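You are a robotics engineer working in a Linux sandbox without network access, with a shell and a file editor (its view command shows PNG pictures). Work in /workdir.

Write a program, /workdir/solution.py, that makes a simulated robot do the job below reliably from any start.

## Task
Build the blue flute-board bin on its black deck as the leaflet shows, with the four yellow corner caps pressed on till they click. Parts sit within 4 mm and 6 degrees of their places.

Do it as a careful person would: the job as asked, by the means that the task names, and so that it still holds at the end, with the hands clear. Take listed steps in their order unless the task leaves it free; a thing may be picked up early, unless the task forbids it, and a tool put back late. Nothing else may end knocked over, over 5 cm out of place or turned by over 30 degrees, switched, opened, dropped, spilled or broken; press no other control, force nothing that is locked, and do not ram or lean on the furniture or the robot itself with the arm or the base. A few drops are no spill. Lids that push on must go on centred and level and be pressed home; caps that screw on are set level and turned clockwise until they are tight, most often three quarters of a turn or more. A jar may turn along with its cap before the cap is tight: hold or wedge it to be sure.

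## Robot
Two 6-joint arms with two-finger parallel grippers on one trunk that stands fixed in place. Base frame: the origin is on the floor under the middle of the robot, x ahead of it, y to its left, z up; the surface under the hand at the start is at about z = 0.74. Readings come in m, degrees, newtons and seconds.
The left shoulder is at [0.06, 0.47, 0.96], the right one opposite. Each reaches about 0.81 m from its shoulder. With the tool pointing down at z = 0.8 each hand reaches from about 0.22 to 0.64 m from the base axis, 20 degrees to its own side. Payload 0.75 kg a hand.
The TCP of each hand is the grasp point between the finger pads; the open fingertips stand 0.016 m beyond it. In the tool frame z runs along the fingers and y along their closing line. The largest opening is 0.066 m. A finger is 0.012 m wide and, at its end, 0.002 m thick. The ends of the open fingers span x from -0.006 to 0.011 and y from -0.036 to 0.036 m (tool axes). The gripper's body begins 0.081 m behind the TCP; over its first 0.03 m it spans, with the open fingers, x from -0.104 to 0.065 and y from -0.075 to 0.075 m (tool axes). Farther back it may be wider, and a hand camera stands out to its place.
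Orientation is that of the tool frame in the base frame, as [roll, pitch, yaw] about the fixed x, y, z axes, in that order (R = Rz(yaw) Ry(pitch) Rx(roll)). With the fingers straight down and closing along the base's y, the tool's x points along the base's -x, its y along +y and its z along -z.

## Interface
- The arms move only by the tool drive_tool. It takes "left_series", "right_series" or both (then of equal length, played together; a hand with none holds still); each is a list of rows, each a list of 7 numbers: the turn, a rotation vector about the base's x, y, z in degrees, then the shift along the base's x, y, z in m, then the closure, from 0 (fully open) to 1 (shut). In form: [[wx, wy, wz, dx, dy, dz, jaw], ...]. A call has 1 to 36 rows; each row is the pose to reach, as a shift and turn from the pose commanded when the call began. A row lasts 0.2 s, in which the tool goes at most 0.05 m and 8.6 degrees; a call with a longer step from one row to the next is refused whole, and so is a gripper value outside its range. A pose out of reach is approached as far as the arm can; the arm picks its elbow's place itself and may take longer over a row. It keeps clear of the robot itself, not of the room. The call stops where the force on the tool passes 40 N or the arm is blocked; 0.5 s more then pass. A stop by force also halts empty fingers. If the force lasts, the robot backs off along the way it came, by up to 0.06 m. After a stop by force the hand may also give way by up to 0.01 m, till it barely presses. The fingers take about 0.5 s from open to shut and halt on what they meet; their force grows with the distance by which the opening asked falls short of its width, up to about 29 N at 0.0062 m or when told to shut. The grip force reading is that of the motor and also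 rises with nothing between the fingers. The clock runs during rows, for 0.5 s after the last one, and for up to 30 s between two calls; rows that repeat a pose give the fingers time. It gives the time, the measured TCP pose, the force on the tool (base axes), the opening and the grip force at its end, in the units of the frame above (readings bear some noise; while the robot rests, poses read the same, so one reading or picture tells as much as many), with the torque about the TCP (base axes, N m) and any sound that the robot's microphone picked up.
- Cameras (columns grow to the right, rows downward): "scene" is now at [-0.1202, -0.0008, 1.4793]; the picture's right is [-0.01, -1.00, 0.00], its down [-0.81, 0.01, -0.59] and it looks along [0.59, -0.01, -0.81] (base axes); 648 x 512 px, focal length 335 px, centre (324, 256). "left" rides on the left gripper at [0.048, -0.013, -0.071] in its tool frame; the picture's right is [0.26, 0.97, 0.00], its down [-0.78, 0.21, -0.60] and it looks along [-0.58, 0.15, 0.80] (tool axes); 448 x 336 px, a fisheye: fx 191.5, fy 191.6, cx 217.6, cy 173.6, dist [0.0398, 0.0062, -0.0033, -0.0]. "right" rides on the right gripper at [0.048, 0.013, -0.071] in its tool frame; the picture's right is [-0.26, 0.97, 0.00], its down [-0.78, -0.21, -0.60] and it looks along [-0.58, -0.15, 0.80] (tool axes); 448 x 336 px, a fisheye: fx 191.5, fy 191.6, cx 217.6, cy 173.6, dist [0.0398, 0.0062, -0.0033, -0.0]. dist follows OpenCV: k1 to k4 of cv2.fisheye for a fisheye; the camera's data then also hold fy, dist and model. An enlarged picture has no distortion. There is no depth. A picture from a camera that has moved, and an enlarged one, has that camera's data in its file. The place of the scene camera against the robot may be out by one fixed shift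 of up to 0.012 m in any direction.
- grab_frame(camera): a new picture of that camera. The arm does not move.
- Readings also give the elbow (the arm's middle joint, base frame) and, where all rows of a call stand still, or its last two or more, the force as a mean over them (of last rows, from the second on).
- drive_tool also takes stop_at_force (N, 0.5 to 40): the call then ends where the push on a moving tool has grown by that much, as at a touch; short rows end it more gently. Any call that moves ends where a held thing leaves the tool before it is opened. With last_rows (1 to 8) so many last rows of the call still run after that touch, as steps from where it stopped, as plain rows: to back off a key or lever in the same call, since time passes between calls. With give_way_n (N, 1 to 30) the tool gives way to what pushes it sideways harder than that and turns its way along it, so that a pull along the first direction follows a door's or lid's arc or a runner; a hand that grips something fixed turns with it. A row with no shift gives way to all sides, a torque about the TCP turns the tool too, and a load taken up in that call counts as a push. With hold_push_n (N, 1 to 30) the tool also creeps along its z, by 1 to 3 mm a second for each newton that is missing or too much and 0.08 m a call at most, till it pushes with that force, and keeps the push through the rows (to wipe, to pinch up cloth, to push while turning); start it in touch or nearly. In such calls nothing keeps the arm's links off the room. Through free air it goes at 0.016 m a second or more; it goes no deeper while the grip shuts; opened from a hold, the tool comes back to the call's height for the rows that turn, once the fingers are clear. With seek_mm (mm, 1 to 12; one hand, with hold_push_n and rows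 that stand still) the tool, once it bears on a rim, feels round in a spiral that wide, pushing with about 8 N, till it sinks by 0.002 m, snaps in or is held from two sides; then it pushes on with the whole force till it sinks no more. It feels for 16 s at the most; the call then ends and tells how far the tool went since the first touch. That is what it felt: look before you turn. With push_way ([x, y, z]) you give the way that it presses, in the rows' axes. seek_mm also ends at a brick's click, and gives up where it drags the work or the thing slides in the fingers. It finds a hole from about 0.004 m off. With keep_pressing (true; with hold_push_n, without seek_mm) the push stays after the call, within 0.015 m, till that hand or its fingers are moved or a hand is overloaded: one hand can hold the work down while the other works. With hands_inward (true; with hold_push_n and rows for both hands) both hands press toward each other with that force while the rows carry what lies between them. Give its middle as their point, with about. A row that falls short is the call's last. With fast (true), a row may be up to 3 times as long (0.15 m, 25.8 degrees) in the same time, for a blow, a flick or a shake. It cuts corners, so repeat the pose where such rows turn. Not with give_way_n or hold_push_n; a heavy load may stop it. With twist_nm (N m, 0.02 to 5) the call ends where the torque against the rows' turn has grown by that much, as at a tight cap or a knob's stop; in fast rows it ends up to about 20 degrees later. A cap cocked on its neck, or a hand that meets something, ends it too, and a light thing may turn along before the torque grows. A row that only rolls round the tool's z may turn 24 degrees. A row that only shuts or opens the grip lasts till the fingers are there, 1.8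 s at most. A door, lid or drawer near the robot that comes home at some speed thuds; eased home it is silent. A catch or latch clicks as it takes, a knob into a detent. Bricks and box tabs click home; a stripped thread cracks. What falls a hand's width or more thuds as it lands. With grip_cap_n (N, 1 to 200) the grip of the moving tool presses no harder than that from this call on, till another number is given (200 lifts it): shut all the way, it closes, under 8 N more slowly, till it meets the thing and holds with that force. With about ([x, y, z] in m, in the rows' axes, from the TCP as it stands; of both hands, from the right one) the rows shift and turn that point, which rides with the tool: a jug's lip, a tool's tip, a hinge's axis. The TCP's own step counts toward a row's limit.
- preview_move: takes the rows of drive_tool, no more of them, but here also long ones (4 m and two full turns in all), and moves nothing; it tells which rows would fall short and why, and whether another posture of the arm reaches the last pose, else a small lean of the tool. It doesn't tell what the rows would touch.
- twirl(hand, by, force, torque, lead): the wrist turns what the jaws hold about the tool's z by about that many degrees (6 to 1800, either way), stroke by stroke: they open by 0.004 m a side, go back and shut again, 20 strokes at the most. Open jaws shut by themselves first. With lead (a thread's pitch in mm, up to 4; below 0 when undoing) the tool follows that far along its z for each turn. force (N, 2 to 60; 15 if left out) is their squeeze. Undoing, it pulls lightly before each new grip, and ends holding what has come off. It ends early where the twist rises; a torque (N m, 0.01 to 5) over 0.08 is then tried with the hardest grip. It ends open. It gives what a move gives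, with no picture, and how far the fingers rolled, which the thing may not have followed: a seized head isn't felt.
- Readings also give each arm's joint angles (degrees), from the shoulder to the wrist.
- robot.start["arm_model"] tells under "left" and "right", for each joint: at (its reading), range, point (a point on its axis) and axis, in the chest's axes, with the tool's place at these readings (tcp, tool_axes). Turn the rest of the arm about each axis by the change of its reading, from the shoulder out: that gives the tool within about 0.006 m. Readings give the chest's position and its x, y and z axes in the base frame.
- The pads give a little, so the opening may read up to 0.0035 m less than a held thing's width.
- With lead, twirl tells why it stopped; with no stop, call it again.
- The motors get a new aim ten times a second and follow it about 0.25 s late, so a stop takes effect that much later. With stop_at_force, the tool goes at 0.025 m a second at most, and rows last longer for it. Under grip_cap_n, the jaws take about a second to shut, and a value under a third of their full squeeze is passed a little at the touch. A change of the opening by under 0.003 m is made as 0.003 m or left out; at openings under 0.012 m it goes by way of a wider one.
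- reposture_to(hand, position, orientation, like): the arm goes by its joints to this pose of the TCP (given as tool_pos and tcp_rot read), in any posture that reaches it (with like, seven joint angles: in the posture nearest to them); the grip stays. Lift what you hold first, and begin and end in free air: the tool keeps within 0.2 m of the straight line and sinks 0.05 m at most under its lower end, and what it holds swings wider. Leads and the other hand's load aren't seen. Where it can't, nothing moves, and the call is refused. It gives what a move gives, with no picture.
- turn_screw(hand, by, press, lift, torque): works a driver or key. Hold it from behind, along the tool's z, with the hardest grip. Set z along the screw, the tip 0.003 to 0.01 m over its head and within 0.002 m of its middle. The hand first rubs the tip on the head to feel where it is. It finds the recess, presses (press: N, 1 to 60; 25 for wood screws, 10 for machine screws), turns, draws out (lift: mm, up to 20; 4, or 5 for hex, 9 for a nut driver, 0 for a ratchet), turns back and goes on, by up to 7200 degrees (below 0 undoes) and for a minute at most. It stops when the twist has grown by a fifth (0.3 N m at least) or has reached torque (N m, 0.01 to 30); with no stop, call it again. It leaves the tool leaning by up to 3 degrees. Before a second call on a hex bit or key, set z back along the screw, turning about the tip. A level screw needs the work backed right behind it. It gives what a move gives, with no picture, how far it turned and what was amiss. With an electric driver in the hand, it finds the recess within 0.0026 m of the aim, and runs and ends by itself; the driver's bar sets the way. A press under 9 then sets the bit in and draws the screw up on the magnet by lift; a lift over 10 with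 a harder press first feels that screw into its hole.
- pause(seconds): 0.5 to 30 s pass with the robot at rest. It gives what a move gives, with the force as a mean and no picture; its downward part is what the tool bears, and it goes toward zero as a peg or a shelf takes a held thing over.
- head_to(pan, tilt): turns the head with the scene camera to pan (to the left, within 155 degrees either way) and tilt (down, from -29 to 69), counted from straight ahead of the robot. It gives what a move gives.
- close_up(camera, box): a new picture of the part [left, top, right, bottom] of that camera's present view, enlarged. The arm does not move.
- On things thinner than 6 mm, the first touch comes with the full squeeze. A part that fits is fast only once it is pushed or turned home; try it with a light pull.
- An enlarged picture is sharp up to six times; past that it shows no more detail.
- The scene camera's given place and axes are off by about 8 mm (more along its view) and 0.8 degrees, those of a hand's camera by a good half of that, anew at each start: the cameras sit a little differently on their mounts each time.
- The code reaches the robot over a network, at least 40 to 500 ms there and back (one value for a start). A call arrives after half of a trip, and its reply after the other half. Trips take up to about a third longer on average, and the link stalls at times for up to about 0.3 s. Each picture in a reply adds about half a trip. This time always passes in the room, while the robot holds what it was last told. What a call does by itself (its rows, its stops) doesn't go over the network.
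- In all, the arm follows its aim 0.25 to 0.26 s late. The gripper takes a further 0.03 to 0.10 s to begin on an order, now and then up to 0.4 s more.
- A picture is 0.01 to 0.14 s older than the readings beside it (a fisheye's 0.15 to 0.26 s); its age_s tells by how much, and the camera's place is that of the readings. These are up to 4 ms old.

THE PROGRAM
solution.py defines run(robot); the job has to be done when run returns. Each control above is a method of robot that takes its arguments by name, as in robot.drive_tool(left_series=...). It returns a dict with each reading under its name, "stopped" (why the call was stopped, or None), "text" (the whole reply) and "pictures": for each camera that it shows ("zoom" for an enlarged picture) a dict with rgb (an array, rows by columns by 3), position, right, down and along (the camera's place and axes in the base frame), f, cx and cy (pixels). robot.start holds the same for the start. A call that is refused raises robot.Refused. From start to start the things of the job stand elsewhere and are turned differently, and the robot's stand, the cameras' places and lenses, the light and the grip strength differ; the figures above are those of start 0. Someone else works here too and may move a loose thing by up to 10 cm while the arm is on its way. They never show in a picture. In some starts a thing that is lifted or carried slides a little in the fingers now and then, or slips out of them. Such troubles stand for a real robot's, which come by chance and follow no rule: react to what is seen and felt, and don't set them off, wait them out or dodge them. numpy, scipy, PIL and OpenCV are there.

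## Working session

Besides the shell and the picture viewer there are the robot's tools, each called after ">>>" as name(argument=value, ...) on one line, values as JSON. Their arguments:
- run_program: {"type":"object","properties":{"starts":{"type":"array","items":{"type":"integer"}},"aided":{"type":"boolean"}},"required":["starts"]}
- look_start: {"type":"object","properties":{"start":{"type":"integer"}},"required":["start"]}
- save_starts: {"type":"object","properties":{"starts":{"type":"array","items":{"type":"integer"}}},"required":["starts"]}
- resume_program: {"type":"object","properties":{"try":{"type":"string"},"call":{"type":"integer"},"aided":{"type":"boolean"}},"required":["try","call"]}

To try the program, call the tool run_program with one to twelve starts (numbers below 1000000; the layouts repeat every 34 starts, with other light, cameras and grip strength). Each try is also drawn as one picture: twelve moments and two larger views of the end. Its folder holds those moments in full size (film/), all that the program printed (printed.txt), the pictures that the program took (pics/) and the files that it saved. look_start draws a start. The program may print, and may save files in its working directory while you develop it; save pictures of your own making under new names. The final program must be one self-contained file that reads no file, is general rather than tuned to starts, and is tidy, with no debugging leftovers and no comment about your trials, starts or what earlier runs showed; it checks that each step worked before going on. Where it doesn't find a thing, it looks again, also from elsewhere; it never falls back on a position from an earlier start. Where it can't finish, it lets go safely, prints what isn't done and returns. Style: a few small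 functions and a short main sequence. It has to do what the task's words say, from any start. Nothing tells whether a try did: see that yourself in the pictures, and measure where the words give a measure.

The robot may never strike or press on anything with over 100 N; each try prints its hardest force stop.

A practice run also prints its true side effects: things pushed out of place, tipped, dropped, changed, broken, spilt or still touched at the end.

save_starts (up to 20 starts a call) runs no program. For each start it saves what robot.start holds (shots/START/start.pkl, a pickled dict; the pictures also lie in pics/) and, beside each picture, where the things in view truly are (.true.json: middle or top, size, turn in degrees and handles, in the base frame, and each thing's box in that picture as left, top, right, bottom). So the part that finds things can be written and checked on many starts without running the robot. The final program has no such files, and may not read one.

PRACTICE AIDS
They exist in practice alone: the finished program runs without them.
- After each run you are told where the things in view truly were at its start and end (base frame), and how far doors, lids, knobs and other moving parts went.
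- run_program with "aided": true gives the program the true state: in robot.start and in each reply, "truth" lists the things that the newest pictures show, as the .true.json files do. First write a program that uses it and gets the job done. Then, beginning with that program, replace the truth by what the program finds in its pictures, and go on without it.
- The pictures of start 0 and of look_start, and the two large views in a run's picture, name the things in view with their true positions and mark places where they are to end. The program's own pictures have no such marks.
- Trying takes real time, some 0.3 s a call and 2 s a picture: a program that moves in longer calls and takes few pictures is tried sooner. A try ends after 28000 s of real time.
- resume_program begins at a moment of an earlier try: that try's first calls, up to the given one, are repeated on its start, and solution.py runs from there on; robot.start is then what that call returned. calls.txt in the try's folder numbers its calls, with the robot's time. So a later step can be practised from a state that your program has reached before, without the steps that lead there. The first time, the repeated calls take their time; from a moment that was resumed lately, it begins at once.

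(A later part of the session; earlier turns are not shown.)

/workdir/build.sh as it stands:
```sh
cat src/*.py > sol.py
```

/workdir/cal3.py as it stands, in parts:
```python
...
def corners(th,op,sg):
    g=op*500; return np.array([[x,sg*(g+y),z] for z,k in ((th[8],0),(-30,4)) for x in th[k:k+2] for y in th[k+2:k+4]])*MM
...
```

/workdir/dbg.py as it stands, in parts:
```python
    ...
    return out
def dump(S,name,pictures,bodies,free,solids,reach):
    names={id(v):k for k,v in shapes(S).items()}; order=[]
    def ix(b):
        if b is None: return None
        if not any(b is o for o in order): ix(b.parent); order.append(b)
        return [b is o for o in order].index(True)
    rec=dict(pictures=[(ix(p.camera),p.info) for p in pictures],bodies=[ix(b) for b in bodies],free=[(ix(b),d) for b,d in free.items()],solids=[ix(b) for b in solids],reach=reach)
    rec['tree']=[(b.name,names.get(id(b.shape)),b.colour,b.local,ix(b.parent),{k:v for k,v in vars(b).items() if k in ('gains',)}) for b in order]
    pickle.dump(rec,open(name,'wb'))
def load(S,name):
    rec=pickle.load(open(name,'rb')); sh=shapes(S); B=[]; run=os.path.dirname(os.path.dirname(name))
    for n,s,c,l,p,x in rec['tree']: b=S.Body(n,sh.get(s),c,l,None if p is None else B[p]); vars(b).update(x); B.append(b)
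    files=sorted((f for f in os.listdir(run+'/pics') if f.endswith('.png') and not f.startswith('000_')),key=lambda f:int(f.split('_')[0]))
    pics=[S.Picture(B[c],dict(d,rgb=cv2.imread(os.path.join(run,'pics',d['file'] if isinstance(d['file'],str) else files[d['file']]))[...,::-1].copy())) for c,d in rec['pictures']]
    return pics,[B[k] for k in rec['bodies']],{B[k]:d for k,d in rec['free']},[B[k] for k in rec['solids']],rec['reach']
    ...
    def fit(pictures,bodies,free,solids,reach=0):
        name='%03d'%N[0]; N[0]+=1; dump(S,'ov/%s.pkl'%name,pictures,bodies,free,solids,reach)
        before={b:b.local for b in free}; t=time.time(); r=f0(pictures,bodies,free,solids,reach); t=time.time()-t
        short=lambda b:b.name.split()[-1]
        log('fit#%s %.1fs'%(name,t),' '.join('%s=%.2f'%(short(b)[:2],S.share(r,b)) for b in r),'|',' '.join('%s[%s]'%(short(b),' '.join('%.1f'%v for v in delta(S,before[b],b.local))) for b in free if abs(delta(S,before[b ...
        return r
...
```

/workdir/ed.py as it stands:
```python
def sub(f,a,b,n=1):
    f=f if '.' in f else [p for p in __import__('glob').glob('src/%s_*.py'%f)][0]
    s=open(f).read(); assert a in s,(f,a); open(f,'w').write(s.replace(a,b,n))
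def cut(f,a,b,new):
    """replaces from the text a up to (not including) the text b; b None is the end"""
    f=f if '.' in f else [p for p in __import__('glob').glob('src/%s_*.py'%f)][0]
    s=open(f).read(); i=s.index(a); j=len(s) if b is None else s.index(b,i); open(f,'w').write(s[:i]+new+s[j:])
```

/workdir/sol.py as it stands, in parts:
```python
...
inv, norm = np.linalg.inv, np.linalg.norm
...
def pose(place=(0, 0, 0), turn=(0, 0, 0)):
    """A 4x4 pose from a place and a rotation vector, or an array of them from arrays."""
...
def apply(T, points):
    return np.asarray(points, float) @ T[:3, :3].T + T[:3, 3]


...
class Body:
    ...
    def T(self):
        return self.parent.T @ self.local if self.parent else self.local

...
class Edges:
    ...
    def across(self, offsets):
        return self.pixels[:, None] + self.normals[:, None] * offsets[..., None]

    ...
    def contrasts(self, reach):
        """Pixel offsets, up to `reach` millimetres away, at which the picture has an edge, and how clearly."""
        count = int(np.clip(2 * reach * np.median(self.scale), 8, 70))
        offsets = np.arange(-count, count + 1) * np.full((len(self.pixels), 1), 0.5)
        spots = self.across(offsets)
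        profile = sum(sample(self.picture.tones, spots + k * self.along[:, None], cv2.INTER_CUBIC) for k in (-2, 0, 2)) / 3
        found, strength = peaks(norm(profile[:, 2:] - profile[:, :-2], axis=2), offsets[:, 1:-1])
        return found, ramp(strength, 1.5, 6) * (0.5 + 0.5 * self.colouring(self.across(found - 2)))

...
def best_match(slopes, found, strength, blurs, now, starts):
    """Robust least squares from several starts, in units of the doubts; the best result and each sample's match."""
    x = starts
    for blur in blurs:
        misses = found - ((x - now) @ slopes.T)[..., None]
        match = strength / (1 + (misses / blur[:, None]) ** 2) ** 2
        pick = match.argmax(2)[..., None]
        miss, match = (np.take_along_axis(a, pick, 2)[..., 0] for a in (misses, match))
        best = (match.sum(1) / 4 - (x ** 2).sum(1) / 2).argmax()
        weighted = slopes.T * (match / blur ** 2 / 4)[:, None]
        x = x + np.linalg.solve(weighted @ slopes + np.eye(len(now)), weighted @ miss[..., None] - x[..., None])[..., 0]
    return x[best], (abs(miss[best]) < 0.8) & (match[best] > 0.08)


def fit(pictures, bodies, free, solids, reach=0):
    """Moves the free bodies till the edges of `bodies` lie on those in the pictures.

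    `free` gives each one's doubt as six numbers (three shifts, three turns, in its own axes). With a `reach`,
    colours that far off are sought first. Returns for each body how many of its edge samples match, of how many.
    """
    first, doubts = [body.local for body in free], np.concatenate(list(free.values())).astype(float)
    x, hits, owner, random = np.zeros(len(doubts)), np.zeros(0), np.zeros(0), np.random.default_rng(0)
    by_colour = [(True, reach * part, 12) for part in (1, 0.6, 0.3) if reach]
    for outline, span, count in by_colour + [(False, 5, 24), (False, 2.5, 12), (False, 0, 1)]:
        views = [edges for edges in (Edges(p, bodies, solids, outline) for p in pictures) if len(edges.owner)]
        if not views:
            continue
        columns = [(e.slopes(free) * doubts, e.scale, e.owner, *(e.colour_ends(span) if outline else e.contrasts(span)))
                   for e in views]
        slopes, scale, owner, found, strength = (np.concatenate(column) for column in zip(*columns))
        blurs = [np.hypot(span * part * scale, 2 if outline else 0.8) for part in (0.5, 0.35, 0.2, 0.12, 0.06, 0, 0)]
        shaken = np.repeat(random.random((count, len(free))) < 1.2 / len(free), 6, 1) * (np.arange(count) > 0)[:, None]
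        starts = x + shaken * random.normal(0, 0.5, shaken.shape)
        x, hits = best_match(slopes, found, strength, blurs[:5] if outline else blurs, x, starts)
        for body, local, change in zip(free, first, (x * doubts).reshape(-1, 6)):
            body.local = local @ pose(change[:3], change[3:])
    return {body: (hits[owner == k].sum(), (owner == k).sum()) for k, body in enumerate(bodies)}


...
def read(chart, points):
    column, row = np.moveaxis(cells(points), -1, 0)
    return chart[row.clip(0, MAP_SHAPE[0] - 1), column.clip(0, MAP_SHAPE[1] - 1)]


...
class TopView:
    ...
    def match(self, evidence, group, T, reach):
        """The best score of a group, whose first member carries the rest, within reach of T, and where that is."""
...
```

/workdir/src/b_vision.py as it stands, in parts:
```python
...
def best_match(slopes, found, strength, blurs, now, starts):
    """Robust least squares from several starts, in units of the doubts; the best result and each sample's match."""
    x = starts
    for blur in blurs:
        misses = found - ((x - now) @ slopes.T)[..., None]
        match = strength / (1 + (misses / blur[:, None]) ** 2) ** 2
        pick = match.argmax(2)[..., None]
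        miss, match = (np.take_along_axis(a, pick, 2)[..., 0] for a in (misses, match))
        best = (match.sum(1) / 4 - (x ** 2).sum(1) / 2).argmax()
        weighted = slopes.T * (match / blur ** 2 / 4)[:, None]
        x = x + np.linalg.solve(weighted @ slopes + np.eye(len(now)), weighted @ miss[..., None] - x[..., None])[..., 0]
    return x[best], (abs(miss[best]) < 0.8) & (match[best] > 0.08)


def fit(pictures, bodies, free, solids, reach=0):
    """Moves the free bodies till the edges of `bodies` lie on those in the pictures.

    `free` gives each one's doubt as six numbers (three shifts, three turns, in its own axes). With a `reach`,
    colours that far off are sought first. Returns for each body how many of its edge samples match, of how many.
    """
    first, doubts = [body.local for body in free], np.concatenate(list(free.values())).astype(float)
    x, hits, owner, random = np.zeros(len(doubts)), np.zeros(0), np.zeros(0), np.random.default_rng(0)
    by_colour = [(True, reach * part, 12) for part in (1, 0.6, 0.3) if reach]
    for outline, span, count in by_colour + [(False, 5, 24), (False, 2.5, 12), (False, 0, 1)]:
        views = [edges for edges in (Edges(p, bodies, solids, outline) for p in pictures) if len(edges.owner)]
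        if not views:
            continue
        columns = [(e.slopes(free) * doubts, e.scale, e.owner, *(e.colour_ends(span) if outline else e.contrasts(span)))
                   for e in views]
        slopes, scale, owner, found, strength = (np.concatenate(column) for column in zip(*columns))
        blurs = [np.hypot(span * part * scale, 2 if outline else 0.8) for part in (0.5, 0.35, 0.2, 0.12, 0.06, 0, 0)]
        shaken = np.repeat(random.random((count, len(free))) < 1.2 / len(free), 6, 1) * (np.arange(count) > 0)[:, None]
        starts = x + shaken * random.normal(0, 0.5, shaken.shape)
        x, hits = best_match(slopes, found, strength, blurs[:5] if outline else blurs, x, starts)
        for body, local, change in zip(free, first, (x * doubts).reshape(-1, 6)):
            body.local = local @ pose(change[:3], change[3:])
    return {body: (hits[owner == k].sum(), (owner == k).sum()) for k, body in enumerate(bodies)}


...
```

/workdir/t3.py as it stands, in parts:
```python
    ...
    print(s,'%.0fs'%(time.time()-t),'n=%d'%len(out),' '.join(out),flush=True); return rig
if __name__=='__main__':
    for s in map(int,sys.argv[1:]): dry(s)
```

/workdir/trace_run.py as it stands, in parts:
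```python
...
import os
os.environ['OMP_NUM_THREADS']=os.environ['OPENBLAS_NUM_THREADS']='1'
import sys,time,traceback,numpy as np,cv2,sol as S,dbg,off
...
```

View /workdir/v/m.png

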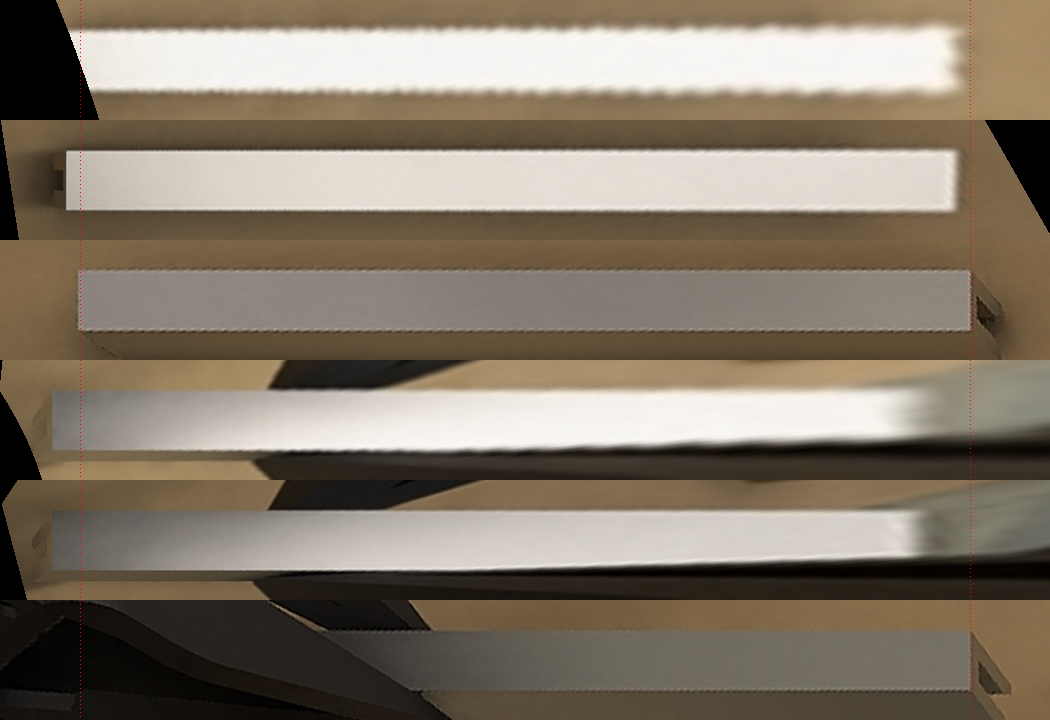

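```bash
cd /workdir; cat > bench.py <<'E'
"""bench.py: how often recorded close looks come back to the best known answer from a shaken start"""
import os
os.environ['OMP_NUM_THREADS']=os.environ['OPENBLAS_NUM_THREADS']='1'
import dbg,sol as S,numpy as np,pickle,glob,time,sys,cv2
from multiprocessing import Pool
from collections import defaultdict
cv2.setNumThreads(1)
def cases():
    out=defaultdict(list)
    for run in open('v/bench_runs.txt').read().split():
        for f in sorted(glob.glob(f'runs/{run}/ov/*.pkl')):
            r=pickle.load(open(f,'rb')); T=r['tree']; b=T[r['bodies'][0]]
            if len(r['pictures'])==3 and T[r['free'][0][0]][0].endswith('hand') and r['free'][0][1][0]==3:
                held=b[4] is not None and T[b[4]][0]=='grip'
                out[b[0].split()[-1]+('-seat' if held and len(r['bodies'])>1 else '-held' if held else '-pick')].append(f)
    return [(k,f) for k,v in sorted(out.items()) for f in v[::max(1,len(v)//6)][:6]]
def measure(bodies,free):
    hand=list(free)[0]; b=bodies[0]; base=bodies[1] if len(bodies)>1 and b.parent is not None and b.parent.name=='grip' else hand
    return S.apply(S.inv(base.T)@b.T,b.shape.corners[::3])
def one(c):
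    kind,f=c; pics,bodies,free,solids,reach=dbg.load(S,f); rf='v/ref/'+f.replace('/','_'); ref=pickle.load(open(rf,'rb')) if os.path.exists(rf) else (-1,None,None)
    hand,grip=list(free)[:2]; free[grip]=S.HELD_DOUBT; rng=np.random.default_rng(1); res=[]; t=time.time()
    if ref[0]<0: S.fit(pics,bodies,free,solids,6); ref=(0,measure(bodies,free),[b.local for b in free])
    base=ref[2]
    for k in range(6):
        for b,l in zip(free,base): b.local=l
        a=[0,.5,1,1,1.5,1.5][k]; hand.local=hand.local@S.pose(a*rng.normal(0,2,3),a*rng.normal(0,.6,3)); grip.local=grip.local@S.pose(a*rng.normal(0,2.5,3)*[1,0,1],a*rng.normal(0,2.5,3)*[0,1,0])
        m=S.fit(pics,bodies,free,solids,int(os.environ.get('REACH',0))); score=sum(v[0] for v in m.values())-0.5*sum(v[1] for v in m.values()); res.append(measure(bodies,free))
        if score>ref[0]+8 or ref[0]==0: ref=(max(score,1),res[-1],[b.local for b in free])
    pickle.dump(ref,open(rf,'wb'))
    return kind,[abs(r-ref[1]).max() for r in res],(time.time()-t)/6,f
if __name__=='__main__':
    os.makedirs('v/ref',exist_ok=True); R=Pool(2).map(one,cases(),1); by=defaultdict(list)
    for k,e,t,f in R: by[k]+=e
    print(' '.join('%s %d/%d'%(k,sum(np.array(e)>1.5),len(e)) for k,e in by.items()))
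    E=np.array([r[1] for r in R]); print('bad by shake',(E>1.5).sum(0),'median %.2f'%np.median(E),'time %.2f'%np.mean([r[2] for r in R]))
    if len(sys.argv)>1: [print(k,f,np.round(e,1)) for k,e,t,f in R if sum(np.array(e)>1.5)>=3]
E
echo "019_start1 019_start2 021_start2" > v/bench_runs.txt; python bench.py; python - <<'E'
from ed import *
cut('b',"        count = int(np.clip(2 * reach","        spots = self.across(offsets)\n        profile",'''        count = int(np.clip(2 * reach * np.median(self.scale), 8, 40))
        offsets = np.clip(reach * self.scale / count, 0.5, 3)[:, None] * np.arange(-count, count + 1)
''')
sub('b',"match = strength / (1 + (misses / blur[:, None]) ** 2) ** 2","match = strength / (1 + (misses / blur[..., None]) ** 2) ** 2")
sub('b',"(False, 5, 24), (False, 2.5, 12)","(False, 9, 24), (False, 4, 16), (False, 2, 8)")
sub('b',"        blurs = [np.hypot(span * part * scale, 2 if outline else 0.8) for part in (0.5, 0.35, 0.2, 0.12, 0.06, 0, 0)]",
"""        widths = span * scale * np.linspace(1 if outline else 0.15, 1, count)[:, None]
        blurs = [np.hypot(part * widths, 2 if outline else 0.8) for part in (0.6, 0.4, 0.25, 0.12, 0.06, 0, 0)]""")
E
sh build.sh; python bench.py; python bench.py v
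```

```text
channel-held 12/18 channel-pick 11/36 channel-seat 19/36 deck-pick 11/36 divider-held 2/6 divider-pick 1/24 divider-seat 14/36 post-held 11/36 post-pick 8/36 post-seat 12/36 wall-held 13/24 wall-pick 7/36 wall-seat 17/36
bad by shake [ 5  7 42 15 33 36] median 0.13 time 0.29
channel-held 8/18 channel-pick 2/36 channel-seat 11/36 deck-pick 5/36 divider-held 1/6 divider-pick 0/24 divider-seat 3/36 post-held 5/36 post-pick 5/36 post-seat 11/36 wall-held 3/24 wall-pick 1/36 wall-seat 12/36
bad by shake [ 3  5 21  4 13 21] median 0.10 time 0.32
channel-held 8/18 channel-pick 1/36 channel-seat 11/36 deck-pick 5/36 divider-held 1/6 divider-pick 0/24 divider-seat 4/36 post-held 4/36 post-pick 3/36 post-seat 11/36 wall-held 3/24 wall-pick 1/36 wall-seat 12/36
bad by shake [ 2  4 21  4 11 22] median 0.10 time 0.32
channel-held runs/019_start2/ov/210.pkl [ 1.8  4.2 10.8  1.1  6.6 10.7]
channel-seat runs/021_start2/ov/009.pkl [1.3 1.3 4.5 0.7 5.6 4.5]
channel-seat runs/021_start2/ov/047.pkl [ 0.   0.   3.6  0.2 13.9  4.7]
post-seat runs/019_start1/ov/080.pkl [2.4 2.4 0.5 2.4 0.1 2.5]
post-seat runs/019_start1/ov/093.pkl [0.  1.7 0.1 1.7 0.1 1.8]
wall-seat runs/019_start2/ov/107.pkl [0.2 1.  6.1 0.3 3.7 3.4]
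wall-seat runs/019_start2/ov/136.pkl [0.2 1.8 4.3 0.3 3.6 4.5]
```

```bash
cd /workdir; cp src/b_vision.py v/b_prev.py; REACH=6 python bench.py; python - <<'E'
from ed import *
sub('b',"    return x[best], (abs(miss[best]) < 0.8) & (match[best] > 0.08)","    looseness = np.linalg.cholesky(inv(weighted[best] @ slopes / 30 + np.eye(len(now))))\n    return x[best], (abs(miss[best]) < 0.8) & (match[best] > 0.08), looseness")
sub('b',"    by_colour = [","    looseness = np.eye(len(x)) / 2\n    by_colour = [")
cut('b',"        shaken = np.repeat","        for body, local, change",'''        starts = x + random.normal(size=(count, len(x))) @ looseness.T * np.linspace(0, 1.5, count)[:, None]
        x, hits, looseness = best_match(slopes, found, strength, blurs[:5] if outline else blurs, x, starts)
''')
E
sh build.sh; python bench.py;  REACH=6 python bench.py
python - <<'E'
from ed import *
sub('b',"(False, 9, 24), (False, 4, 16), (False, 2, 8)","(False, 9, 16), (False, 9, 24), (False, 3, 12)")
E
sh build.sh; python bench.py v
```

```text
channel-held 8/18 channel-pick 1/36 channel-seat 10/36 deck-pick 0/36 divider-held 1/6 divider-pick 0/24 divider-seat 3/36 post-held 0/36 post-pick 6/36 post-seat 9/36 wall-held 3/24 wall-pick 0/36 wall-seat 7/36
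bad by shake [ 3  3 20  3  8 11] median 0.09 time 0.43
channel-held 8/18 channel-pick 0/36 channel-seat 12/36 deck-pick 0/36 divider-held 1/6 divider-pick 0/24 divider-seat 10/36 post-held 7/36 post-pick 3/36 post-seat 8/36 wall-held 5/24 wall-pick 1/36 wall-seat 8/36
bad by shake [ 1  2 24  2 10 24] median 0.08 time 0.33
channel-held 8/18 channel-pick 1/36 channel-seat 7/36 deck-pick 0/36 divider-held 1/6 divider-pick 0/24 divider-seat 3/36 post-held 0/36 post-pick 6/36 post-seat 4/36 wall-held 4/24 wall-pick 0/36 wall-seat 10/36
bad by shake [ 2  4 17  3  9  9] median 0.09 time 0.49
channel-held 7/18 channel-pick 0/36 channel-seat 10/36 deck-pick 0/36 divider-held 1/6 divider-pick 0/24 divider-seat 10/36 post-held 4/36 post-pick 3/36 post-seat 9/36 wall-held 4/24 wall-pick 2/36 wall-seat 7/36
bad by shake [ 1  1 27  1  7 20] median 0.09 time 0.36
channel-held runs/019_start2/ov/210.pkl [ 0.6  4.   6.5  0.5  6.7 11. ]
channel-seat runs/021_start2/ov/009.pkl [1.3 1.2 4.3 1.3 6.  5.4]
post-pick runs/019_start2/ov/061.pkl [1.5 0.1 0.  0.1 1.5 1.5]
wall-seat runs/019_start2/ov/107.pkl [0.1 1.  6.1 0.2 3.3 3.5]
wall-seat runs/019_start2/ov/136.pkl [0.2 0.3 4.4 0.3 3.6 4.4]
```

```bash
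cd /workdir && ls && cat solution.py && cat res.sh build.sh lg.sh && wc -l src/*.py
```

```text
__pycache__
an1.py
an2.py
an3.py
an4.py
an5.py
bench.py
build.sh
cal1.py
cal2.py
cal3.py
collect.py
dbg.py
dev.py
dimfit.py
ed.py
ex1.py
exp1.py
kin0.py
lay.py
lg.sh
meas.py
mont.py
off.py
ov.py
pics
plot.py
res.sh
runs
shots
sol.py
solution.py
src
start0
t1.py
t2.py
t3.py
t4.py
t5.py
t6.py
t7.py
topview.py
trace_run.py
v
vis0.py
xp.py
import sys
sys.path.insert(0,'/workdir')
import trace_run
def run(robot): trace_run.run(robot,resume=('019_start2',785))
#!/bin/sh
if [ -n "$1" ]; then printf "import sys\nsys.path.insert(0,'/workdir')\nimport trace_run\ndef run(robot): trace_run.run(robot,resume=('$1',$2))\n" > solution.py
else printf "import sys\nsys.path.insert(0,'/workdir')\nfrom trace_run import run\n" > solution.py; fi
cat src/*.py > sol.py
#!/bin/sh
# lg.sh run from to [f]: log lines between calls; f keeps the fits
awk -F'[][ ]' -v a=$2 -v b=$3 '$2>=a && $2<=b' runs/$1*/log.txt | { [ -n "$4" ] && cat || grep -v 'fit#'; } | sed 's/^\[\([0-9]*\) [0-9]*s\] */\1 /; s/, / /g' | cut -c1-${W:-170}
  209 src/a_geometry.py
  203 src/b_vision.py
  213 src/c_arms.py
   66 src/d_parts.py
   36 src/e_maps.py
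  157 src/f_survey.py
  173 src/g_planning.py
  205 src/h_handling.py
   70 src/i_main.py
 1332 total
```

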